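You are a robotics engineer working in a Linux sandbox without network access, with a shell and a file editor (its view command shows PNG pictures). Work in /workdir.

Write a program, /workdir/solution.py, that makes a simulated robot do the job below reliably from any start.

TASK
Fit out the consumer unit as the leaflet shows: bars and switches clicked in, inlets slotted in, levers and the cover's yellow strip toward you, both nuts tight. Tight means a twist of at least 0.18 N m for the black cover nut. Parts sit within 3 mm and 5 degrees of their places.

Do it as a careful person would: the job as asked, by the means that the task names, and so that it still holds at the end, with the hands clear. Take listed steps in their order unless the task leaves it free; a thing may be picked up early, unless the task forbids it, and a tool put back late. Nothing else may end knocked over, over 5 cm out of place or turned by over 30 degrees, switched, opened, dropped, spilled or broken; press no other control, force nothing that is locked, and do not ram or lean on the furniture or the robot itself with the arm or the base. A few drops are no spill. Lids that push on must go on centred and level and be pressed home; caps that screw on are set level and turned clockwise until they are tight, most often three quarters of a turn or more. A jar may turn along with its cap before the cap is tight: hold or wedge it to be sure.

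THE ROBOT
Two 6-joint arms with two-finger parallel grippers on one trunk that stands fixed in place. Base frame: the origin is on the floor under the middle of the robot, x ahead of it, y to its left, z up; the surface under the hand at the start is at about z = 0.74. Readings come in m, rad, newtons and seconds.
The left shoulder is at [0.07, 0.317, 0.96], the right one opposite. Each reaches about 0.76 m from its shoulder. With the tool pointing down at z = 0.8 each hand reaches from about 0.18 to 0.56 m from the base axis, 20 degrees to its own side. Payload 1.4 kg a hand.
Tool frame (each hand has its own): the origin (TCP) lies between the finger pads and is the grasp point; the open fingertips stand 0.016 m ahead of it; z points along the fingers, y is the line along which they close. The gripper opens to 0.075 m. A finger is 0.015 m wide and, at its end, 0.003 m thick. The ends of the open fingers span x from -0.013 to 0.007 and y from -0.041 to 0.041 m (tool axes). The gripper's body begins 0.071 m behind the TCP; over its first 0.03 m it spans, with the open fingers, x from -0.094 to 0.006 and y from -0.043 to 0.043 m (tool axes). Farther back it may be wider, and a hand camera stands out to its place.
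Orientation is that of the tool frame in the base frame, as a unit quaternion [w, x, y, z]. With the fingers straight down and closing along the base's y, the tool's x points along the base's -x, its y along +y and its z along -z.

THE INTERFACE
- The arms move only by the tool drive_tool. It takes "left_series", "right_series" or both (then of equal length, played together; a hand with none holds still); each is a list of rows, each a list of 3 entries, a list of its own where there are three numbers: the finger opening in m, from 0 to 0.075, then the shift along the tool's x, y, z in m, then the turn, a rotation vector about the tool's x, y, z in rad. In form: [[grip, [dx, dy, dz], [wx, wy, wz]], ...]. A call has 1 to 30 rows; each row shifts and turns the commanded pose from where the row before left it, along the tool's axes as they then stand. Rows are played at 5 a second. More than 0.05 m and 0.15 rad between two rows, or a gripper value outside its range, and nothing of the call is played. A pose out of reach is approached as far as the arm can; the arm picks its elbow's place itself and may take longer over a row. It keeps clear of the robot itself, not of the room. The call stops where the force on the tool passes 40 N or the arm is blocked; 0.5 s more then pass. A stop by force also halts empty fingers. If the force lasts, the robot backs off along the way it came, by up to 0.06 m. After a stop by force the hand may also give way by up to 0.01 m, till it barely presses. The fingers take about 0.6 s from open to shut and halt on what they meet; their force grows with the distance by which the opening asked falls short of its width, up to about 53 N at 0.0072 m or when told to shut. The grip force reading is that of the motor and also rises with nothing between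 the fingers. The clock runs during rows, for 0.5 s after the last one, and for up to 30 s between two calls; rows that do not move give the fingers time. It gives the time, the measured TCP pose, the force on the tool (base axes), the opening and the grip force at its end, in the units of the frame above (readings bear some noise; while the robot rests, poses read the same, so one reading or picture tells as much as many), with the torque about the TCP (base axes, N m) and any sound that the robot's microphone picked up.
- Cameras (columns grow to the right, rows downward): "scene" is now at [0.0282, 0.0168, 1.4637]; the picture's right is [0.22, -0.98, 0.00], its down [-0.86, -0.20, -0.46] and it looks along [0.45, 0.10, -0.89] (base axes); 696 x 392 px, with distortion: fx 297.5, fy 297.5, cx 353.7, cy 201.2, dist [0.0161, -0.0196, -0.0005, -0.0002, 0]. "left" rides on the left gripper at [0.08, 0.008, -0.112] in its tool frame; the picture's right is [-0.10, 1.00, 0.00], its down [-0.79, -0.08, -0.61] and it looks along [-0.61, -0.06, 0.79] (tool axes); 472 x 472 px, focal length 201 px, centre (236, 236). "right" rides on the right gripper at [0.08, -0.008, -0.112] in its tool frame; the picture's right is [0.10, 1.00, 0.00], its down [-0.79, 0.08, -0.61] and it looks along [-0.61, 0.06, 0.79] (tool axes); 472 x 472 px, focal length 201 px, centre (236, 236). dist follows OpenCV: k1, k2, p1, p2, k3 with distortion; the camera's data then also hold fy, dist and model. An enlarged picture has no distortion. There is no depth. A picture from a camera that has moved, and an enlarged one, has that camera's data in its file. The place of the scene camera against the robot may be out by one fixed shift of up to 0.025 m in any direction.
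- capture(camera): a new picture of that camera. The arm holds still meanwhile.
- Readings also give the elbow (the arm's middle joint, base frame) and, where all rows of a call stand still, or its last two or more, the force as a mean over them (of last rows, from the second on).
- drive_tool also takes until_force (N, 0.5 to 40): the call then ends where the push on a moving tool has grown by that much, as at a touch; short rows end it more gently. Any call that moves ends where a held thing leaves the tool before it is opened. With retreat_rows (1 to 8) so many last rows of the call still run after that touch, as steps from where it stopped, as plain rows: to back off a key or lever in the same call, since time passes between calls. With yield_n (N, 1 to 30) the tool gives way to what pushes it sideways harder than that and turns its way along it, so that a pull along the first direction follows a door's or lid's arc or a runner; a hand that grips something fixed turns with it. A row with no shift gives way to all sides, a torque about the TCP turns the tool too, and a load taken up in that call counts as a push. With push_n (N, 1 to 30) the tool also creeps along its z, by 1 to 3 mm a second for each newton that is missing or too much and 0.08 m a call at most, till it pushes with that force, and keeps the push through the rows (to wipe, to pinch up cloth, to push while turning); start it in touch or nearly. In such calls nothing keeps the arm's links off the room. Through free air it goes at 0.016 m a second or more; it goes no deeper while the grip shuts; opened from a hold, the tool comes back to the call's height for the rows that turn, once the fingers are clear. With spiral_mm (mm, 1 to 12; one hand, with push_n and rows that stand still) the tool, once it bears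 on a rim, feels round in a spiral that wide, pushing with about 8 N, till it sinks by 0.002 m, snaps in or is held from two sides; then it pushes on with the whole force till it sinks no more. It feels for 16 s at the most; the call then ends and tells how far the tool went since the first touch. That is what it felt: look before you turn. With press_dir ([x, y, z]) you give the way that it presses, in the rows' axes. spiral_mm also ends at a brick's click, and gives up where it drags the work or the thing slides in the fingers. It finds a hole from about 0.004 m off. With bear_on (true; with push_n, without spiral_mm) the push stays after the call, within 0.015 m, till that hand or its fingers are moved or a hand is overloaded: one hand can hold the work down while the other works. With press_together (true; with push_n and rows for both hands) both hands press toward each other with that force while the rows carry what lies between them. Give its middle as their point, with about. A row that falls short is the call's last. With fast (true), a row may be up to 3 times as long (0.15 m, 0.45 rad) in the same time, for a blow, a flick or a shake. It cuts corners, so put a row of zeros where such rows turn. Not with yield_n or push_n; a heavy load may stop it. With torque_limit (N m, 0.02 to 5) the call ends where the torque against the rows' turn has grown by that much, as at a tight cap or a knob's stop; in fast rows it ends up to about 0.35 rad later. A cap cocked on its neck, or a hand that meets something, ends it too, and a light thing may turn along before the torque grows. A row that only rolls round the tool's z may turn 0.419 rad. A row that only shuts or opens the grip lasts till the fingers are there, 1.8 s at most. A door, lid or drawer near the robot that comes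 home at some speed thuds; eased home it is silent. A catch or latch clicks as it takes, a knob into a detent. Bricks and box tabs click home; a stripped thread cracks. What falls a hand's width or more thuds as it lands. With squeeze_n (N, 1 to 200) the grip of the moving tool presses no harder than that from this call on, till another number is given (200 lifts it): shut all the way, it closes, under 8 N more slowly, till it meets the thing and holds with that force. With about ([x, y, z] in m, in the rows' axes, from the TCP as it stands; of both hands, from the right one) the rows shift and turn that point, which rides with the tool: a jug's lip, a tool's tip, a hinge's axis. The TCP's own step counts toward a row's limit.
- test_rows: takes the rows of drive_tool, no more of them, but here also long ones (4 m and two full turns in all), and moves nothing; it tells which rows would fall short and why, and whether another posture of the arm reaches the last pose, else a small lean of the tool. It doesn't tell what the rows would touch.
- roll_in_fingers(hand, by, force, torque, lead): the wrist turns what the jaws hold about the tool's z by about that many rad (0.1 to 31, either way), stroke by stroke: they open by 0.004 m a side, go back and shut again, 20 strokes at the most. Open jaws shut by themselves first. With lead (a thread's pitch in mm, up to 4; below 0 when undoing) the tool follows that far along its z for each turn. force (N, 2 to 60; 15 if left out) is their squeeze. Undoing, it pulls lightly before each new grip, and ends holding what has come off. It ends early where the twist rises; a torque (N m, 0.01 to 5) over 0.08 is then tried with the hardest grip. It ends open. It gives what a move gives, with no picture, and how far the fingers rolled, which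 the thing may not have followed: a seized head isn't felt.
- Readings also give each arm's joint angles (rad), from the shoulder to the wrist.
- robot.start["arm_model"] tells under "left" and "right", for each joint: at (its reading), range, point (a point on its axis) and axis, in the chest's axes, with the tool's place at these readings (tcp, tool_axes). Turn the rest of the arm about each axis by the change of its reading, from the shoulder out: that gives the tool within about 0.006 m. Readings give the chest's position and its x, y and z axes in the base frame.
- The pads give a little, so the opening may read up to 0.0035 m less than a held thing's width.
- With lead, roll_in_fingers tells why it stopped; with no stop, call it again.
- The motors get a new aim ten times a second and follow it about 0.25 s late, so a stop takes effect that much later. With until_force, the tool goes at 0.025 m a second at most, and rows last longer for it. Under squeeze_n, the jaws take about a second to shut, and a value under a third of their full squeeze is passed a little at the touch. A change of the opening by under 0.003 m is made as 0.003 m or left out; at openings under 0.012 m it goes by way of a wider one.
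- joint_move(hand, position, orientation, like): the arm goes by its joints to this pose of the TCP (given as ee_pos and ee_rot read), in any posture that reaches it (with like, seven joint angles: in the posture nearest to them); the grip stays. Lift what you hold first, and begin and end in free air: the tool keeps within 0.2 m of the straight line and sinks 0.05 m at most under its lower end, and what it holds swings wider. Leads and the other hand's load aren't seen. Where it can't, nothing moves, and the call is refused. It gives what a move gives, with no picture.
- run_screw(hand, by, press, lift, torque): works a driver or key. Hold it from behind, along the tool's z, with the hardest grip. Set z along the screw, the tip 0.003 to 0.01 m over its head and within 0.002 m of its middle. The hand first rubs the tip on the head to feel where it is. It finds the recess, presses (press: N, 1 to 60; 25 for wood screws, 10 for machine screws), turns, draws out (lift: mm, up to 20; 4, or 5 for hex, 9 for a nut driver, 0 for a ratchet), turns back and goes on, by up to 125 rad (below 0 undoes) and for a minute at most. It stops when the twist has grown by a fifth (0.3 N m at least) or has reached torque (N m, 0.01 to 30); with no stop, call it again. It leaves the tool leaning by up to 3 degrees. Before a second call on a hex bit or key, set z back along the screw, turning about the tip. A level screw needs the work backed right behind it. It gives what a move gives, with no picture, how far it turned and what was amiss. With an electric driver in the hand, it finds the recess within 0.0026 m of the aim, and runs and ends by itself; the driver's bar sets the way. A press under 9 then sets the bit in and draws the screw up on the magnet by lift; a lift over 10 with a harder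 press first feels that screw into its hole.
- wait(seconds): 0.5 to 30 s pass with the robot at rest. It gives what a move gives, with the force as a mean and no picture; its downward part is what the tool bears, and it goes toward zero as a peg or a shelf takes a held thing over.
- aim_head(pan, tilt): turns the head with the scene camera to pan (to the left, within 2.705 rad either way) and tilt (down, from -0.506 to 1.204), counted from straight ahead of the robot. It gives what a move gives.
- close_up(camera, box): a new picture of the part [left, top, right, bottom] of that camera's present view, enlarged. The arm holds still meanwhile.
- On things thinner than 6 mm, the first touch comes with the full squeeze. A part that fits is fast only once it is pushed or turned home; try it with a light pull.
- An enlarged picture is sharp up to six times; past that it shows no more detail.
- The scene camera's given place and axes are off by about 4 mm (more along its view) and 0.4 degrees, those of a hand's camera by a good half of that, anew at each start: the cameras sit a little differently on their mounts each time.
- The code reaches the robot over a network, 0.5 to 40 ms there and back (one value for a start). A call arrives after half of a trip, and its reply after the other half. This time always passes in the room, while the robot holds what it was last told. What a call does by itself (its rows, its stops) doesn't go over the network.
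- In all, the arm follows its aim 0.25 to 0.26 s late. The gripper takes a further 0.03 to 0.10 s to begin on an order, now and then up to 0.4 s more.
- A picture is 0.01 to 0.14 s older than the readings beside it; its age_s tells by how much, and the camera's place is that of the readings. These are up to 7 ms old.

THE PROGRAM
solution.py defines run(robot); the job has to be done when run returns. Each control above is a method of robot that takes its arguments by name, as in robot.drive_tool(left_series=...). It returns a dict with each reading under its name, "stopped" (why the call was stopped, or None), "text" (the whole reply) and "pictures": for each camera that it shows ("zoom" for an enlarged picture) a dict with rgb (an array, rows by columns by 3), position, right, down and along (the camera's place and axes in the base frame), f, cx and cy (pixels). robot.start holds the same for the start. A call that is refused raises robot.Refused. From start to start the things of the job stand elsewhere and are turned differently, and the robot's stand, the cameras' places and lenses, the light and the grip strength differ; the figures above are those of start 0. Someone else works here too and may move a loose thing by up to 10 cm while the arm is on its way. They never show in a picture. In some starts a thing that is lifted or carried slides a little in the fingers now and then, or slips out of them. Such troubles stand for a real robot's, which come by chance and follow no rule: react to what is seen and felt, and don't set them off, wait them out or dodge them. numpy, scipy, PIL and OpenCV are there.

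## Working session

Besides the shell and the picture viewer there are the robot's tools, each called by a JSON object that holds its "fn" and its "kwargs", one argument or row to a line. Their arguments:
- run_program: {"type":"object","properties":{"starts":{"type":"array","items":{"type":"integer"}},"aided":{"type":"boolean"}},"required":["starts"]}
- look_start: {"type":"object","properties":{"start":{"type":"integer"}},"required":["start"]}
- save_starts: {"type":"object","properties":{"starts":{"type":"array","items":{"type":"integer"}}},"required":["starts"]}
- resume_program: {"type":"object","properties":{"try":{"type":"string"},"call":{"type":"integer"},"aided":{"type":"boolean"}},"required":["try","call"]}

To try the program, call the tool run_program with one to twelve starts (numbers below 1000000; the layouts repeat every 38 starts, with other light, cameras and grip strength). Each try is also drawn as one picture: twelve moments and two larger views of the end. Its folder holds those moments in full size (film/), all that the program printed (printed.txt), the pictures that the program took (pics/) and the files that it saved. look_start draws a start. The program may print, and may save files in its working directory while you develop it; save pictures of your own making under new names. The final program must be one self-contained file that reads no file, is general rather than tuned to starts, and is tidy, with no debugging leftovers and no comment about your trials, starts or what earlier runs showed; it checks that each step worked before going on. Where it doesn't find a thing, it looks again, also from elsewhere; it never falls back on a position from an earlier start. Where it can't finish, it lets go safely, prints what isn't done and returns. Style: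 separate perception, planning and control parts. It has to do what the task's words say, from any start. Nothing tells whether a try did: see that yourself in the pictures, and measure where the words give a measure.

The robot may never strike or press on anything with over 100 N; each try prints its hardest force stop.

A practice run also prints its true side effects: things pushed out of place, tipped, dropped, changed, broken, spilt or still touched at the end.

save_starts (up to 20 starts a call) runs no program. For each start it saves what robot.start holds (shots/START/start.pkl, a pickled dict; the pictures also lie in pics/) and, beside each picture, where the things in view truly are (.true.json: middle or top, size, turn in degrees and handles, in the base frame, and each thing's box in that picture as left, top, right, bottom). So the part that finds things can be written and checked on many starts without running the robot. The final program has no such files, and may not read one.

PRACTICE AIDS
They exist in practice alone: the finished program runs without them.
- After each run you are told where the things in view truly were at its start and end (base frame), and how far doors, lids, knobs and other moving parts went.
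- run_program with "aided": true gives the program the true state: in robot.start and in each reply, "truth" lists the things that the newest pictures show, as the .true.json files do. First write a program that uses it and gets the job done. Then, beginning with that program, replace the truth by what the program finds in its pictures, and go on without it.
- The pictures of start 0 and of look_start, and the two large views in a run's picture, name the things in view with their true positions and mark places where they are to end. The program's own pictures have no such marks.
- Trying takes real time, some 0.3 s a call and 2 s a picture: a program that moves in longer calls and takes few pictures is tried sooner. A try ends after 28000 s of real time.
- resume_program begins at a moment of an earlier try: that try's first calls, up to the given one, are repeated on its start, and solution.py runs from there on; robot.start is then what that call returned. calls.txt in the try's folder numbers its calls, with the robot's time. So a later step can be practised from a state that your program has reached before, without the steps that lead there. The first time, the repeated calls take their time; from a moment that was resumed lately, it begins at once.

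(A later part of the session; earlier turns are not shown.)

```bash
cd /workdir/dev; sed -n 1,330p src/j_job.py
```

```text
# ======================================================================================
# Control: the job
# ======================================================================================

Step = collections.namedtuple("Step", "name kind place mouth")  # mouth: the height at which it meets its guides


def leaflet_steps():
    """The parts in the leaflet's order, with their places in the unit's frame."""
    rows = [(kind, (x, BAR_Y, FLOOR), 6) for kind, x in zip(("earth bar", "neutral bar", "neutral bar"), BAR_X)]
    rows += [("inlet", (x, INLET_Y, FLOOR), 23.3) for x in INLET_X]
    used = 0
    for kind in ["main switch"] + (["leakage switch"] + ["breaker"] * 3) * 2:
        modules = 2 if kind in WIDE_SWITCHES else 1
        rows.append((kind, ((used + modules / 2 - 6) * PITCH, 0, RAIL_SEAT), 5.5))
        used += modules
    rows += [("cover", (0, 0, COVER_SEAT), STUD_FREE)]
    rows += [("nut", (side * POST_X, 0, THREAD_START), STUD_TOP - THREAD_START) for side in SIDES]
    return [Step("%s (part %d)" % (kind, k + 1), kind, pose(np.array(place) * MM), mouth * MM)
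            for k, (kind, place, mouth) in enumerate(rows)]


class Job:
    PARKED = (115 * DEG, 0.05, 0.2, 1.3, 0, 0)
    READY = (-0.5, 0.05, 0.3, 1.2, 0, 0)
    NUT_SQUEEZE, NUT_TORQUE = 36, 0.45  # with this squeeze the fingers slip before the thread can strip

    def __init__(self, robot):
        self.robot, self.steps = robot, leaflet_steps()
        self.arms = {hand: Arm(robot, hand) for hand in HANDS}
        self.arm = self.head = self.world = self.planner = self.taken = None
        self.steps_done = self.snaps_before_part = self.unheard_latches = 0

    def begin(self):
        """Takes the arms out of the view, finds the things and gets to know both hands."""
        for arm in self.arms.values():
            arm.jump(self.posture(arm, self.PARKED))
        kinds = [step.kind for step in self.steps]
        for pan in (0, -0.15, 0.15):
            self.head = Head(self.robot, pan)
            picture = self.head.picture()
            world = World(*survey(picture, kinds), kinds)
            if world.of_kind("unit"):
                break
        else:
            raise Trouble("the consumer unit cannot be seen")
        self.world, self.head.T = world, picture.T
        say("survey", len(self.world.bodies), keep(picture, Outline(picture, self.world.bodies)))
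        if self.missing():
            self.find_in(Finder(picture))
        self.planner = Planner(self.world, {hand: arm.model for hand, arm in self.arms.items()})
        for hand in HANDS[::-1]:
            self.get_to_know(hand)
        self.search_with_hands(picture)

    @staticmethod
    def posture(arm, left_angles):
        return np.array(left_angles) * (1 if arm.hand == "left" else (-1, 1, 1, 1, -1, -1))

    def use(self, hand):
        """Makes this hand the working one; the other keeps out of the way."""
        if self.arm and self.arm.hand != hand:
            self.travel(self.posture(self.arm, self.PARKED))
            self.arm.adrift = True  # a stop of the other arm changes this one's command, too
        self.arm = self.arms.get(hand)

    def get_to_know(self, hand):
        """Finds where a hand truly is, from postures that are far apart."""
        self.use(hand)
        arm = self.arm
        self.travel(self.posture(arm, self.READY))
        arm.find_own_fingers()
        marks = [apply(body.T, body.shape.points[:int(150 * body.shape.radius)])
                 for body in self.world.bodies if body.kind != "leaflet"]
        postures = []
        for bounds, count in ((Router.ALL_OVER, 40), (Router.STRETCHED, 15)):
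            sample, in_view = self.router(arm).viewpoints(arm.mount, np.vstack(marks), bounds)
            postures += list(sample[(in_view > 0).sum(1) > 25][:count])
        for _ in range(min(12, len(postures) - 1)):
            doubts = arm.model.shift_doubts(postures)
            if doubts.max() < 2.7 * MM:
                break
            self.travel(postures.pop(np.argmax(np.log(doubts) - 0.1 * np.abs(np.array(postures) - arm.q).sum(1))))
            arm.look(self.world, wide=True)
            say("  bend", arm.kinematics.bend(arm.q), doubts.max() / MM, arm.model.values[42:] * 1e3)
        if not postures or np.median(arm.model.shift_doubts(postures)) > 2.7 * MM:
            raise Trouble("the %s hand's camera does not show the things where they should be" % hand)

    def router(self, arm):
        load = apply(arm.hold, arm.held.shape.points[:150]) if arm.held else np.zeros((0, 3))
        return Router(self.world, arm.model, max(arm.opening, arm.grip), load)

    def travel(self, q):
        arm = self.arm
        if arm.adrift:
            with contextlib.suppress(self.robot.Refused):
                arm.jump(arm.q)
        way = self.router(arm).way(arm.q, q)
        if way is None:
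            raise Trouble("there is no free way for the %s arm" % arm.hand)
        arm.follow(way)

    def look(self, target=None):
        return self.arm.look(self.world, target)

    def missing(self):
        return self.world.missing(arm.held for arm in self.arms.values() if arm.held)

    def find_in(self, finder, occluders=()):
        found = finder.find(self.missing(), self.world.bodies + list(occluders), thorough=True)
        say("  found", [(b.kind, b.middle / MM, b.T[2, :3], b.q) for b in found], keep(finder.picture, Outline(finder.picture, self.world.bodies + found)))
        self.world.add(found)

    def view_of(self, spots, weights):
        """A picture from the hand that can show the most of these spots from above."""
        options = []
        for arm in self.arms.values():
            postures, in_view = self.router(arm).viewpoints(arm.mount, spots, Router.ALL_OVER, 600)
            cameras = (arm.model.rough_chain(postures)[2] @ arm.mount)[:, None, :3, 3]
            useful = (cameras[..., 0] > 0.25) & (np.linalg.norm(cameras - (arm.pose @ arm.mount)[:3, 3], axis=2) > 0.08)
            worth = (in_view * useful * unit(cameras - spots)[..., 2] ** 3) @ weights * (1.5 if arm is self.arm else 1)
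            options.append((worth.max(), arm.hand, postures[worth.argmax()]))
        _, hand, posture = max(options, key=lambda option: option[0])
        self.use(hand)
        self.travel(posture)
        return self.look().picture

    def search_with_hands(self, scene, views=8):
        """Looks for missing things with the hands' cameras: on the table, and then in any pose where they were lost."""
        spots, weights = self.world.hiding_places(scene)
        for _ in range(views):
            if self.missing():
                picture = self.view_of(spots, weights)
                self.find_in(Finder(picture, picture.T[:2, 3] - 0.35, picture.T[:2, 3] + 0.35), self.arm.fingers())
                weights[picture.holds(picture.project(spots))] *= 0.6
                weights[self.world.spots_in_view(picture, spots)] *= 0.3
        for body in self.world.lost * 2:
            if body in self.world.lost:
                spot, pictures, fingers = np.array([[*body.middle[:2], TABLE_Z + 0.03]]), [], []
                for _ in range(2):
                    pictures.append(self.view_of(spot, np.ones(1)))
                    fingers += self.arm.fingers()
                log("fallen", [(dict(rgb=p.rgb, f=p.f, cx=p.centre[0], cy=p.centre[1]), p.table, p.T) for p in pictures], (body.kind, body.T), [(b.kind, b.T) for b in self.world.bodies + fingers])
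                found = find_fallen(pictures, body, self.world.bodies + fingers)
                say("  found fallen", [(b.kind, b.middle / MM, b.T[2, :3], b.q) for b in found], [keep(p, Outline(p, self.world.bodies + found)) for p in pictures])
                self.world.add(found)

    def take_stock(self):
        """Checks all things on the table anew and searches for those that are missing."""
        self.use(None)
        picture = self.head.picture()
        self.world.review(picture)
        self.find_in(Finder(picture))
        self.search_with_hands(picture)

    def shun(self, tool):
        """Notes that the working hand has failed at this pose, so that the next try differs."""
        self.planner.shunned.append((self.arm.hand, tool))

    def look_around(self, target=None):
        """Looks with the hand's and the scene camera before the hand goes down."""
        fit, lost = self.look(target), len(self.world.lost)
        for picture in [fit.picture] * fit.good + [self.head.picture(2, 1)]:
            self.world.notice_gaps(picture, self.arm.fingers() + [self.arm.held] * bool(self.arm.held))
        if len(self.world.lost) > lost:
            raise Trouble("the %s is no longer where it was" % self.world.lost[-1].kind)
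        if fit.bad:
            self.shun(raised(self.arm.pose, -Planner.LIFT))
            raise Trouble("the %s hand's camera does not show the things where they should be" % self.arm.hand)
        return fit

    def carry(self, *poses, **options):
        """Brings the held thing through these poses."""
        self.arm.move(*(T @ inv(self.arm.hold) for T in poses), **options)

    def off(self, T):
        """Where the held thing is in the frame of a pose."""
        return (inv(T) @ self.arm.held_pose)[:3, 3]

    def identify(self, body, fit):
        """Makes sure of a loose thing's place, kind and side; tells whether these were as known."""
        kind, T = body.kind, body.T
        others = near(body, self.world.bodies) + self.arm.fingers()
        if kind in SIDED and 0.35 < fit.support(body)[0] < 0.65:
            read_side(fit.picture, body, others)
        sure = 0.8 if kind in BARS else 0.65  # a bar also fits quite well one hole further on
        if fit.support(body)[0] < sure and refit_resting(fit.picture, body, others) < 0.55:
            self.world.miss(body)
            self.find_in(Finder(fit.picture, body.middle[:2] - 0.2, body.middle[:2] + 0.2), self.arm.fingers())
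            if self.missing():
                self.shun(raised(self.arm.pose, -Planner.LIFT))
                raise Trouble("the %s is not where it should be" % kind)
            return False
        if kind in SIDED:
            read_side(fit.picture, body, others)
            sort_wide_switches(self.world.loose())
        return body.kind == kind and gap(body.T, T)[1] < 1

    def close_on(self, body, move):
        """Shuts the fingers on a thing; gives the tool's due pose, or None if it has to be planned anew."""
        body.T = move.source
        self.use(move.hand)
        arm = self.arm
        arm.grip = opening_for(move.width, move.skew)
        self.travel(arm.joints_for(raised(move.pick, Planner.LIFT)))
        if not self.identify(body, self.look_around(body)):
            return None
        deeper = 4 * MM * unit(move.pick[:3, 2] * (1, 1, 0)) * (move.aim == "drag")
        grasp = inv(move.source) @ move.pick
        arm.move(raised(body.T @ grasp, 0.035), body.T @ grasp)
        for _ in range(2):
            self.look(body)
            say("  at", err(body.T @ grasp, arm.pose))
            if gap(arm.pose, body.T @ grasp)[0] > 1.5 * MM:
                arm.move(body.T @ grasp)
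            if gap(arm.pose, body.T @ grasp)[0] < 4 * MM:
                if deeper.any():
                    arm.move(shifted(body.T @ grasp, deeper), touching=True)
                arm.set_grip(0)
                return body.T @ grasp
        self.shun(move.pick)
        raise Trouble("the fingers did not get round the %s" % body.kind)

    def drag(self, body, move):
        """Pulls a thing along the table, and finds it again."""
        arm, shift = self.arm, (move.place - move.pick)[:3, 3]
        say("  drag", arm.opening / MM, shift / MM, arm.kinematics.bend(arm.q))
        if arm.opening > move.width - 6 * MM:
            arm.move(shifted(arm.pose, shift + 2 * MM * EZ), speed=0.2, touching=True)
            body.T = shifted(body.T, shift)
        else:
            self.shun(move.pick)
        arm.set_grip(max(arm.opening + FINGER_GAP, opening_for(move.width, move.skew)))
        arm.move(raised(arm.pose, Planner.LIFT))
        self.identify(body, self.look(body))

    def lift(self, body, move, due):
        """Lifts a thing that the fingers have shut on."""
        arm = self.arm
        if not -4 * MM < arm.opening - move.width < 2 * MM + 0.017 * abs(move.skew):
            self.shun(move.pick)
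            say("  opening", arm.opening / MM)
            arm.set_grip(max(arm.opening + 2 * FINGER_GAP, opening_for(move.width, move.skew)))
            raise Trouble("the fingers did not close on the %s" % body.kind)
        self.world.bodies = [other for other in self.world.bodies if other is not body]
        self.taken = move
        miss = inv(arm.pose) @ due
        grasp = grasps_of(body.kind).T[move.grasp[1:]]
        body.T = arm.pose @ pose(miss[:3, 3] * (1, 0, 1), rot(rotvec(miss) * EY)) @ inv(grasp)
        arm.take(body)
        clear = shifted(arm.pose, self.world.way_out(body))
        arm.move(clear, raised(clear, Planner.LIFT))
        if move.skew:  # the fingers may or may not have turned it
            arm.choose_hold(between(arm.hold, inv(move.pick) @ move.source, (0, 1, 0.5)))
        self.look()
        say("  hold", err(np.eye(4), arm.hold @ grasp), arm.opening / MM, 'w', arm.lag.values[-1])

    def let_go(self, room=FINGER_GAP):
        arm, body = self.arm, self.arm.held
        body.T = arm.held_pose
        arm.set_grip(arm.opening + 2 * room)
        arm.take(None)
        self.world.bodies.append(body)
        arm.move(raised(arm.pose, Planner.LIFT))

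    def set_down(self, move):
        arm, body = self.arm, self.arm.held
        self.travel(arm.joints_for(raised(move.place, Planner.LIFT)))
        if body.kind == "cover":  # it hides the table from the cameras
            self.look()
        else:
            self.look_around()
        T = move.place @ arm.hold
        T = raised(T, TABLE_Z - MM - apply(T, body.shape.corners)[..., 2].min())
        self.carry(T, touching=True)
        say("  down", err(T, arm.held_pose), 'w', arm.lag.values[-1])
        self.let_go()
        settled = turned(move.target, rotvec(body.T @ inv(move.target)) * EZ)
        body.T = shifted(settled, (body.middle - apply(settled, body.shape.middle)) * (1, 1, 0))
        fit = self.look(body)
        say("  rests", fit.support(body))
        self.identify(body, fit)

    def hover(self, T, tolerance):
        """Brings the held thing to a pose in free air, as exactly as the joints allow."""
        for _ in range(3):
            self.carry(raised(T, 0.7 * (self.arm.held_pose - T)[2, 3]), T)
            say("  hover", err(T, self.arm.held_pose))
            if np.abs(self.off(T)[:2]).max() < tolerance:
                break
        if np.linalg.norm(self.off(T)) > 15 * MM:
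            raise Trouble("something is in the way of the %s" % self.arm.held.kind)

    def mount(self, step, move):
        arm, body, seat = self.arm, self.arm.held, move.target
        aside = self.world.unit.T[:3, 0] * 3.5 * MM * (body.kind in SWITCHES)
        self.travel(arm.joints_for(shifted(seat @ inv(arm.hold), 2 * aside + Planner.LIFT * EZ)))
        self.look()
        self.carry(shifted(seat, aside + max(0.035, step.mouth + 0.015) * EZ))
        picture = self.look().picture
        if body.kind in SIDED and not side_as_due(picture, Body(body.kind, arm.held_pose), arm.fingers()):
            raise Trouble("the held %s has the wrong side or colour" % body.kind)
        self.snaps_before_part = self.snaps()
        checkpoint(self, "hover", step, move)
        drop = (seat - self.world.unit.T @ step.place)[2, 3] * (step.kind not in SWITCHES)
        if not self.insert(step._replace(mouth=max(step.mouth - drop, 0)), seat):
            self.shun(move.place)
            raise Trouble("the %s does not go into its place" % body.kind)
        self.let_go(FINGER_GAP + 0.06 * abs(seat[2, 1]))
        body.T, body.fixed = self.world.unit.T @ step.place, True
        if not self.sits(body, body.T):
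            self.count_as_loose(body)
            raise Trouble("the %s has not stayed in its place" % body.kind)

    def count_as_loose(self, body):
        """Finds out how a part lies that is not in its seat."""
        body.fixed = False
        picture = self.look().picture
        support = refit_tumbled([picture], body, near(body, self.world.bodies) + self.arm.fingers())
        say("  tumbled", support, err(self.world.unit.T, body.T), keep(picture, Outline(picture, [body], self.world.others(body))))
        if support < 0.55:
            self.world.lose(body)

    def snaps(self):
        return sum(arm.snaps for arm in self.arms.values())

    def close_latches(self, part):
        """Presses on the last parts until as many latches have been heard to take as there are parts."""
```

```bash
cd /workdir/dev; sed -n 330,620p src/j_job.py; cat src/g_world.py
```

```text
        """Presses on the last parts until as many latches have been heard to take as there are parts."""
        parts = [body for body in self.world.bodies if body.fixed and body.kind in LATCHING]

        def lacking():
            return len(parts) - self.snaps() + sum(arm.pops for arm in self.arms.values())

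        for body in parts[:-5:-1]:
            if lacking() > self.unheard_latches:
                self.press_home(body)
            if self.snaps() == self.snaps_before_part:
                self.count_as_loose(part)
                raise Trouble("the %s does not click in" % part.kind)
        self.unheard_latches = lacking()
        say("  latches lacking", lacking())

    def press_home(self, body):
        """Presses on the middle of a part with the shut fingers, clear of its lever and button."""
        spot = (0, 0, 26) if body.kind in BARS else (0, 1, 66.4)
        plan = self.planner.poke(apply(body.T, np.array(spot) * MM))
        if plan:
            hand, tool = plan
            self.use(hand)
            self.arm.grip, snaps = 0, self.snaps()
            self.travel(self.arm.joints_for(raised(tool, 0.04)))
            self.look()
            say("  poke", hand, 'tilt %.0f' % (np.arccos(-tool[2, 2]) / DEG))
            self.arm.move(raised(tool, 0.015), tool, touching=True)
            self.press_until_snap(snaps, 2 * PAD)
            self.arm.move(raised(tool, 0.04))

    def proud(self, seat):
        """How far the higher end of the held thing is above its seat."""
        half = self.arm.held.shape.high[0]
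        return apply(inv(seat) @ self.arm.held_pose, np.outer(SIDES, half * EX))[:, 2].max()

    def sits(self, body, seat):
        """Whether the hand's camera shows a thing in its seat, and not rather some way above it."""
        picture, twin = self.look().picture, Body(body.kind, seat)
        others, seated, high = near(body, self.world.bodies) + self.arm.fingers(), 0, 0
        for twin.T in (raised(seat, height * MM) for height in (0, 5, 10, 20)):
            freedom = Freedom([twin], twin.middle, (0.4 * MM, 0.4 * MM, 2 * MM))
            support = Fit([picture], [twin], [freedom], others, (8, 5, 3)).support()[0]
            if twin.T[2, 3] - seat[2, 3] < 3 * MM:
                seated = max(seated, support)
            else:
                high = max(high, support)
        say("  sits", seated, high)
        return seated > max(0.25 if body.kind == "inlet" else 0.52, high - 0.15)

    def insert(self, step, seat):
        """Tries to bring the held thing home from above; later tries aim against the misses and ever farther aside."""
        misses = np.zeros(3)
        for count in range(14 if step.kind in ("nut", "cover") else 6):
            aim = rot(2.4 * count * EZ) @ EX * 0.45 * MM * np.sqrt(count) - misses / (count + 1)
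            snaps = self.snaps()
            self.lower_into_mouth(step, raised(seat @ pose(aim), step.mouth))
            say("  seen", err(seat, self.arm.held_pose), "bend", self.arm.kinematics.bend(self.arm.q))
            misses += 0.7 * np.clip(self.off(seat) - aim, -5 * MM, 5 * MM) * (1, 1, 0)
            if self.click_in(seat, snaps) if step.kind in LATCHING else self.slide_in(step, seat):
                return True
            self.carry(raised(seat, step.mouth + 12 * MM))
            self.look()
        return False

    def lower_into_mouth(self, step, T):
        if step.kind == "inlet":
            self.rock_in(T)
        else:
            self.hover(raised(T, 5 * MM), 1.2 * MM if step.kind in LATCHING else 0.8 * MM)
            self.carry(raised(T, -7 * MM), speed=0.1, touching=True)
        self.look()
        for side in SIDES if step.kind == "inlet" else ():  # it may sit askew in the fingers, which hardly shows
            if self.off(T)[2] > -2.5 * MM and np.linalg.norm(self.off(T)[:2]) < 3.5 * MM:
                self.carry(T @ pose(-7 * MM * EZ, rot(side * 4 * DEG * EZ)), speed=0.15, touching=True)
                self.look()
                say("  twisted", side, self.off(T) / MM)

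    def click_in(self, seat, snaps_before):
        """Presses the held part on until it snaps; a leaning one is only laid on, as it would jump the rail."""
        snapped = self.snaps() > snaps_before
        if np.abs(self.off(seat)[:2]).max() > (6 if snapped else 2.7) * MM or self.proud(seat) > 8 * MM:
            return False
        if not snapped and seat[2, 1] > 0.02:
            return self.proud(seat) < 3 * MM and self.off(seat)[1] > -1.5 * MM
        if not snapped:
            self.press_until_snap(snaps_before, PAD)
        return self.snaps() > snaps_before

    def slide_in(self, step, seat):
        """Lowers the held part to its seat if its guides have taken it; an inlet may drop the last bit."""
        if np.abs(self.off(seat)[:2]).max() > 4.5 * MM or self.proud(seat) > max(step.mouth - 2 * MM, 2.5 * MM):
            return False
        for depth in (2 * MM, 8 * MM):
            self.carry(raised(seat, -depth), speed=0.15, touching=True)
            say("  seat", err(seat, self.arm.held_pose))
            if self.proud(seat) < 2.5 * MM:
                return True
        return step.kind == "inlet" and self.proud(seat) < step.mouth - 8 * MM

    def rock_in(self, T):
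        """Dips one end of an inlet into its guide, leans it against that, and lets the other end follow."""
        def way(side):
            stages = ((-1.7, 11, 12), (-1.7, 0, 12), (3, -1, 12), (3, -4, 0), (0, -9, 0))  # mm out, mm up, degrees
            return np.array([T @ pose((side * x * MM, 0, z * MM), rot(side * angle * DEG * EY)) for x, z, angle in stages])

        def ease(poses):
            tool = poses[0] @ inv(self.arm.hold)
            return min(self.arm.model.reach(tool)[1], 0.2) - 0.4 * tool[2, 2]

        above, *rest = max(map(way, SIDES), key=ease)
        self.hover(above, 1.2 * MM)
        self.carry(*rest, speed=0.15, touching=True)

    def press_until_snap(self, snaps_before, point):
        """Bears down ever harder at a point of the tool, and eases off again."""
        arm, start = self.arm, self.arm.command
        try:
            for _ in range(8):
                if self.snaps() > snaps_before or np.linalg.norm(arm.force) > 32:
                    break
                arm.push(-5 * EZ, point)
            say("  pressed", 5 * _, arm.force, self.snaps() > snaps_before)
            arm.send(np.linspace(arm.command, start, 5)[1:])
        except Trouble:  # a stop takes the load off by itself
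            if arm.slipped:
                raise

    def tighten(self, nut):
        """Turns a nut down to the cover, until it sinks no more but stops the hand or makes the fingers slip."""
        plan = self.planner.stroke(nut)
        if not plan:
            raise Trouble("no hand can turn the nut")
        hand, stroke = plan
        say("stroke", hand, len(stroke), 'tilt %.0f' % (np.arccos(-stroke[0, 2, 2]) / DEG))
        self.use(hand)
        self.arm.grip = 2 * (nut.shape.high[0] + FINGER_GAP)
        self.travel(self.arm.joints_for(raised(nut.T @ stroke[0], Planner.LIFT)))
        self.look()
        self.arm.move(nut.T @ stroke[0])
        mark, idle = np.inf, 0  # the last height that was a gain, and the turns made in vain since
        while idle < 4:
            height = self.nut_height(nut)
            if height < mark - 0.35 * MM:
                mark, idle = height, 0
            if idle > 1.1 and height < 2.2 * MM:
                self.arm.move(raised(self.arm.pose, Planner.LIFT))
                return
            turns, stopped = self.turn_once(nut, stroke)
            idle += max(turns, 0.3 * stopped, 0.05)
        raise Trouble("the nut does not get tight")

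    def nut_height(self, nut):
        """Measures how far a nut on its stud is above the cover."""
        picture, others = self.look().picture, self.world.others(nut) + self.arm.fingers()
        Fit([picture], [nut], [Freedom([nut], nut.middle, (0, 0, 3 * MM))], others, (12, 6, 3))
        return nut.T[2, 3] - self.world.unit.T[2, 3] - (COVER_SEAT + COVER_TOP) * MM

    def turn_once(self, nut, stroke):
        """Grips, turns, lets go and goes back; gives the turns made, and whether the nut stopped them."""
        arm, ajar = self.arm, self.arm.grip
        arm.set_grip(0, squeeze_n=self.NUT_SQUEEZE)
        try:
            if not 0.02 < arm.opening < 0.028:
                raise Trouble("the fingers did not close on the nut")
            stopped = arm.twist(raised(nut.T, -1.5 * MM) @ stroke, self.NUT_TORQUE)
            done = np.argmin([gap(arm.pose, T)[1] for T in nut.T @ stroke])
            say("  twist", stopped, done, 'h', (nut.T[2, 3] - self.world.unit.T[2, 3]) / MM - COVER_SEAT - COVER_TOP, err(nut.T @ stroke[done], arm.pose), arm.force, arm.reply[arm.hand + "_ft_torque"][2], arm.opening / MM)
        finally:
            arm.set_grip(ajar, squeeze_n=200)
        arm.move(*nut.T @ stroke[done::-1], speed=1.1)
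        return done / 24, stopped

    def choose(self, step):
        """The thing to move next, and how: one loose in the unit, the step's cheapest part, or what has to give way."""
        world, planner = self.world, self.planner
        if any(map(world.over_unit, world.lost)):
            raise Trouble("a part that has not been found may lie in the unit")
        place, strays = world.unit.T @ step.place, list(filter(world.over_unit, world.loose()))
        options = [(move, body) for body in strays or world.loose(step.kind)
                   if (move := planner.next_move(body, place if body.kind == step.kind else None))]
        if not options:
            for body in strays:  # they may have been seen wrongly
                world.lose(body)
            raise Trouble("no %s is within reach" % (strays or [step])[0].kind)
        move, body = min(options, key=lambda option: option[0].cost)
        for other in planner.hemmed_in(body, place) if move.aim == "mount" else ():
            if rescue := planner.next_move(other):
                move, body = rescue, other
        keep = {}
        while move and move.blockers:
            keep[body] = move
            body = move.blockers[0]
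            move = planner.next_move(body, None, keep)
        if not move:
            raise Trouble("the %s is in the way" % body.kind)
        return body, move

    def back_off(self):
        """Notes what has slipped out of the fingers, and raises the hand from the work."""
        arm = self.arm
        if arm and arm.held and (arm.slipped or arm.opening < 3 * MM):
            arm.held.T = arm.held_pose
            self.world.lose(arm.held)
            arm.take(None)
            arm.set_grip(arm.opening + 2 * FINGER_GAP)
        if arm and arm.pose[2, 3] < TABLE_Z + (0.15 if arm.held else 0.11):
            arm.move(raised(arm.pose, Planner.LIFT))

    def empty_hands(self):
        """Puts what is held on a free spot, or else back where it was taken."""
        for arm in self.arms.values():
            if arm.held:
                self.use(arm.hand)
                last = self.taken
                back = last._replace(place=last.pick, target=last.source)
                self.set_down(self.planner.first_move(Body(arm.held.kind, last.source), grasp=last.grasp) or back)

    def recover(self):
        """Gets back to empty hands and a known table."""
        self.back_off()
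        if not self.missing():
            self.empty_hands()
        self.take_stock()
        self.empty_hands()

    def fetch(self, step):
        """Makes the next move that brings a part toward a step's place."""
        body, move = self.choose(step)
        say(step.name, "call", self.robot.n, body.kind, body.middle / MM, move.hand, move.cost, move.aim.replace("mount", "final"), 'tilt %.0f' % (np.arccos(-move.pick[2, 2]) / DEG), move.width / MM, 'skew %.0f lean %.0f' % (abs(move.skew) / DEG, move.target[2, 1] / DEG * (move.aim == "mount")))
        due = self.close_on(body, move)
        if due is not None and move.aim == "drag":
            self.drag(body, move)
        elif due is not None:
            self.lift(body, move, due)
            if move.aim == "mount":
                self.mount(step, move)
            else:
                self.set_down(move)

    def advance(self, step):
        """Does the next thing that a step needs; tells whether the step is done."""
        checkpoint(self, "move", step)
        part = self.world.part_for(step)
        if not part:
            self.fetch(step)
        elif step.kind in LATCHING:
            self.close_latches(part)
        elif step.kind == "nut":
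            self.tighten(part)
        return bool(part)

    def do(self, step):
        """Advances a step until it is done, and recovers from what goes wrong on the way."""
        reason, troubled = "it takes too many moves", False
        for _ in range(18):
            try:
                if troubled:
                    self.recover()
                    troubled = False
                if self.advance(step):
                    self.steps_done += 1
                    return
            except Trouble as trouble:
                say("TROUBLE", trouble); count_trouble(step)
                reason, troubled = str(trouble), True
                print("Setback at the %s: %s." % (step.name, reason))
        raise Trouble(reason)

    def finish(self):
        """Leaves the hands empty and clear of the work, and tells what is not done."""
        for action in (self.back_off, self.empty_hands, lambda: self.use(None)) * 2:
            with contextlib.suppress(Trouble, self.robot.Refused):
                action()
        undone = [step.name for step in self.steps[self.steps_done:]]
        undone += ["%d latch(es) not heard to click" % self.unheard_latches] * (self.unheard_latches > 0)
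        undone += ["putting down the " + arm.held.kind for arm in self.arms.values() if arm.held]
        print("Not done: %s." % ", ".join(undone) if undone else "The consumer unit is fitted out.")


def run(robot):
    job = Job(robot)
    try:
        job.begin()
        for step in job.steps:
            job.do(step)
    except (Trouble, robot.Refused) as trouble:
        print("Stopping: %s." % trouble)
    finally:
        job.finish()


class World:
    """What is known of the table and of the things on it."""

    def __init__(self, outline, bodies, trunk, kinds):
        self.bodies, self.trunk, self.kinds = bodies, trunk, kinds
        self.lost = []  # the missing things, as they were last known
        self.gaps = []  # where things have ever seemed to be gone
        hull = ConvexHull(outline)
        self.table_edges = hull.equations

    def of_kind(self, kind):
        return [body for body in self.bodies if body.kind == kind]

    @property
    def unit(self):
        return self.of_kind("unit")[0]

    def loose(self, kind=None):
        return [body for body in self.bodies if not body.fixed and kind in (None, body.kind)]

    def over_unit(self, body):
        return (np.abs(apply(inv(self.unit.T), body.middle)[:2]) < SHAPES["cover"].high[:2]).all()

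    def others(self, body):
        return [other for other in self.bodies + [self.trunk] if other is not body]

    def part_for(self, step):
        """The part that sits in a step's place, or None."""
        seated = (body for body in self.of_kind(step.kind) if body.fixed)
        return next((body for body in seated if gap(body.T, self.unit.T @ step.place)[0] < 9 * MM), None)

    def missing(self, held=()):
        known = collections.Counter(body.kind for body in self.bodies + list(held))
        return list((collections.Counter(self.kinds) - known).elements())

    def lose(self, body):
        self.bodies = [other for other in self.bodies if other is not body]
        self.lost.append(body)

    def add(self, found):
        for body in found:
            twins = [other for other in self.lost if other.kind == body.kind]
            if twins:
                self.lost.remove(min(twins, key=lambda other: gap(other.T, body.T)[0]))
        self.bodies += found
        sort_wide_switches(self.loose())

    def miss(self, body):
        """Counts a thing as lost that is not seen in its place."""
        self.gaps.append(body.middle)
        self.lose(body)

    def missed_in_vain(self, body):
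        """Whether a thing has seemed to be gone from its place, and yet has been found there again."""
        return any(np.linalg.norm(place - body.middle) < 5 * MM for place in self.gaps)

    def notice_gaps(self, picture, occluders):
        """Counts the loose things as lost in whose place the picture shows bare table; but only once for each place."""
        for body in self.loose():
            corners = apply(body.T, body.shape.corners)
            clear = picture.holds(picture.project(corners)).mean() > 0.5 and unit(picture.T[:3, 3] - body.middle)[2] > 0.45
            if clear and not self.missed_in_vain(body):
                pixels, _ = picture.grid(corners, 200)
                scenery = Scenery(picture, [body] + near(body, self.bodies, 0.1) + occluders)
                solid, _, shade = scenery.cast(pixels)
                top = (scenery.body[solid] == 0) & (shade[:, 0] > 0.95 * scenery.colour[solid, 0]) & ~scenery.metal[solid]
                wood = (picture.classes_at(pixels[top]) == WOODEN).sum() / (top.sum() + 8)
                if wood > 0.25: say("  wood", body.kind, wood, picture.f)
                if wood > 0.62:
                    self.miss(body)

    def review(self, picture):
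        """Counts the loose things as lost whose edges the picture does not show."""
        for body in self.loose():
            twin = Body(body.kind, body.T)
            support, count = Fit([picture], [twin], [sliding(twin, 2 * MM, 2 * DEG)], self.others(body), (4, 3)).support()
            if support < 0.5 and count > 25:
                say("  review", body.kind, support, count)
                self.lose(body)

    def spots_in_view(self, picture, spots):
        pixels = picture.project(spots)
        return picture.holds(pixels, 0.08 * picture.size) & (Scenery(picture, self.others(None)).cast(pixels)[0] < 0)

    def hiding_places(self, scene):
        """Spots all over the table, weighted by how likely a thing lies there that the scene picture missed."""
        x, y = np.mgrid[0.14:0.8:0.02, -0.7:0.71:0.02].reshape(2, -1)
        spots = np.column_stack([x, y, np.full_like(x, TABLE_Z + 0.01)])
        free = slack(spots[:, None] + np.outer((0, 0.02), EZ), 0.0, self.bodies).min(1) > 0.008
        free &= Scenery(scene, self.of_kind("leaflet") + [self.unit]).cast(scene.project(spots + 0.02 * EZ))[0] < 0
        spots = spots[free & (self.inside_table(spots + np.outer(x < 0.25, 0.05 * EX)) > 0.01)]
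        in_view, bare = self.spots_in_view(scene, spots), scene.classes_at(scene.project(spots)) == WOODEN
        weights = np.where(in_view, 0.1, 1) + 15 * (in_view & ~bare & (self.inside_table(spots) > 0.005))
        for body in self.lost:
            weights += 5 * np.exp(-(np.linalg.norm((spots - body.middle)[:, :2], axis=1) / 0.1) ** 2)
        return spots, weights

    def inside_table(self, points):
        """How far points lie inside the table's edge."""
        return -(points[:, :2] @ self.table_edges[:, :2].T + self.table_edges[:, 2]).max(1)

    def way_out(self, body):
        """The shift that brings a thing out from under the trunk."""
        points = apply(inv(self.trunk.T) @ body.T, body.shape.points) + (-6 * MM, 0, 0)
        front, side, _ = self.trunk.shape.high
        return (front - points[np.abs(points[:, 1]) < side + 0.012, 0]).max(initial=0) * np.array([1, 0, 0.1])

    def has_room(self, body, T):
        """Whether a thing could rest at T, on the table and clear of all others."""
        points = apply(T, body.shape.points[:300])
        overhang = 0.03 if body.kind == "cover" else -0.01
        return self.inside_table(points).min() > -overhang and not self.way_out(Body(body.kind, T)).any() and all(
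            other.shape.distance(apply(inv(other.T), points), 0.01).min() > 8 * MM for other in self.others(body))
```

```bash
cd /workdir; ls runs | tail -12; cat dev/exp24.py; cat dev/exp9.py; cat dev/an42.py; cat dev/off.py
```

```text
059_start202
059_start204
059_start205
059_start206
059_start207
059_start208
060_start209
060_start210
060_start211
060_start212
060_start213
060_start214

_run=run; _mount=Job.mount
_S=int(''.join(itertools.takewhile(str.isdigit,os.getcwd().split('start')[-1])) or 0)
_G=np.random.default_rng(_S)
_DROPS={int(_G.integers(0,7)),int(_G.integers(7,16)),16,int(_G.integers(17,19))}
def mount(self,step,move):
    if self.steps_done in _DROPS:
        _DROPS.remove(self.steps_done); arm=self.arm
        for k in range(20):
            off=np.array([_G.uniform(7,40),_G.uniform(-30,10 if step.kind=='inlet' else 30),0])*MM if _G.random()<0.6 else np.array([7*MM*(step.kind in SWITCHES),0,0])
            if self.steps_done>13: off[0]=7*MM
            T=shifted(move.target@inv(arm.hold),self.world.unit.T[:3,:3]@off+0.06*EZ)
            if arm.model.reach(T)[1]>0.05: break
        self.travel(arm.joints_for(T)); self.look()
        say('DROP',step.name,off/MM)
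        arm.set_grip(arm.opening+12*MM); arm.slipped=True
        checkpoint(self,'drop',step)
        raise Trouble('released for practice')
    _mount(self,step,move)
Job.mount=mount
def run(robot):
  try: _run(Spy(robot))
  except Exception: say(traceback.format_exc())
  import resource; say('mem',resource.getrusage(0).ru_maxrss//1000,'cpu',time.process_time())
  finish()

_run=run
def run(robot):
  try: _run(Spy(robot))
  except Exception: say(traceback.format_exc())
  import resource; say('mem',resource.getrusage(0).ru_maxrss//1000,'cpu',time.process_time())
  finish()
exec(open('/workdir/dev/off.py').read())
for run in sys.argv[1:]:
    n=max(int(os.path.basename(f)[:-4]) for f in glob.glob('/workdir/runs/%s/ck/*'%run))
    job,step=ck(run,n)
    b=next(filter(job.world.over_unit,job.world.loose())); W=job.world; pl=job.planner
    print(run,err(W.unit.T,b.T), apply(inv(W.unit.T),b.middle)/MM, b.T[2,:3].round(2).tolist(), (apply(b.T,b.shape.corners)[...,2].min()-TABLE_Z)/MM)
    g=grasps_of(b.kind); st=pl._starts(b); o=W.others(b)
    c0=pl._reach_costs(g,st); c=pl._pick_costs(b,g,o)
    print(c0.min((0,1,3))); print(c.min((0,1,3)))
    R=[]
    for k,s in enumerate(st):
        for h in (0,1):
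            m=np.isfinite(c0[k,h])
            if m.any():
                gaps=pl._grasp_slack(HANDS[h],s,g.T[m],g.width[m],o)
                R+=[(round(gp.min()/MM,1),o[gp.argmin()].kind,k,h,int(p),int(t),round(float(c0[k,h,p,t]),1)) for gp,(p,t) in zip(gaps,np.argwhere(m))]
    print(*sorted(R)[::-1][:6],sep='\n')
    m=pl.next_move(b,W.unit.T@step.place); print(m and (m.cost,m.aim))
# offline: load all sources + restore checkpoints
import os,sys,glob
os.environ['OMP_NUM_THREADS']=os.environ['OPENBLAS_NUM_THREADS']='1'
os.makedirs('/tmp/off',exist_ok=True); os.chdir('/tmp/off')
exec(compile(''.join(open(f).read() for f in sorted(glob.glob('/workdir/dev/src/*.py'))+['/workdir/dev/devlib.py']),'/workdir/solution.py','exec'))
class _R: start={}; Refused=Exception
def ck(run,n): return restore(_R,run,n)
def logs(run): return pickle.load(open(glob.glob('/workdir/runs/%s*/log.pkl'%run)[0],'rb'))
_F=sys.stdout
import json
def pics(run):
    """call number -> picture data"""
    d=glob.glob('/workdir/runs/%s*'%run)[0]
    calls=[int(l.split()[0]) for l in open(d+'/calls.txt') if 'close_up' in l]
    files=sorted(glob.glob(d+'/pics/*_zoom.json'),key=lambda f:int(f.split('/')[-1].split('_')[0]))
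    return dict(zip(calls[len(calls)-len(files):],files))
def data(f): return dict(json.load(open(f)),rgb=np.ascontiguousarray(cv2.imread(f[:-4]+'png')[:,:,::-1]))
def scene(run,job,after):
    P=pics(run); n=next(n for n in P if n>=after and all(n+k in P for k in range(12)) and n+12 not in P)
    return Picture(stitched([data(P[n+k]) for k in range(12)]),job.head.colours,job.head.T)
```

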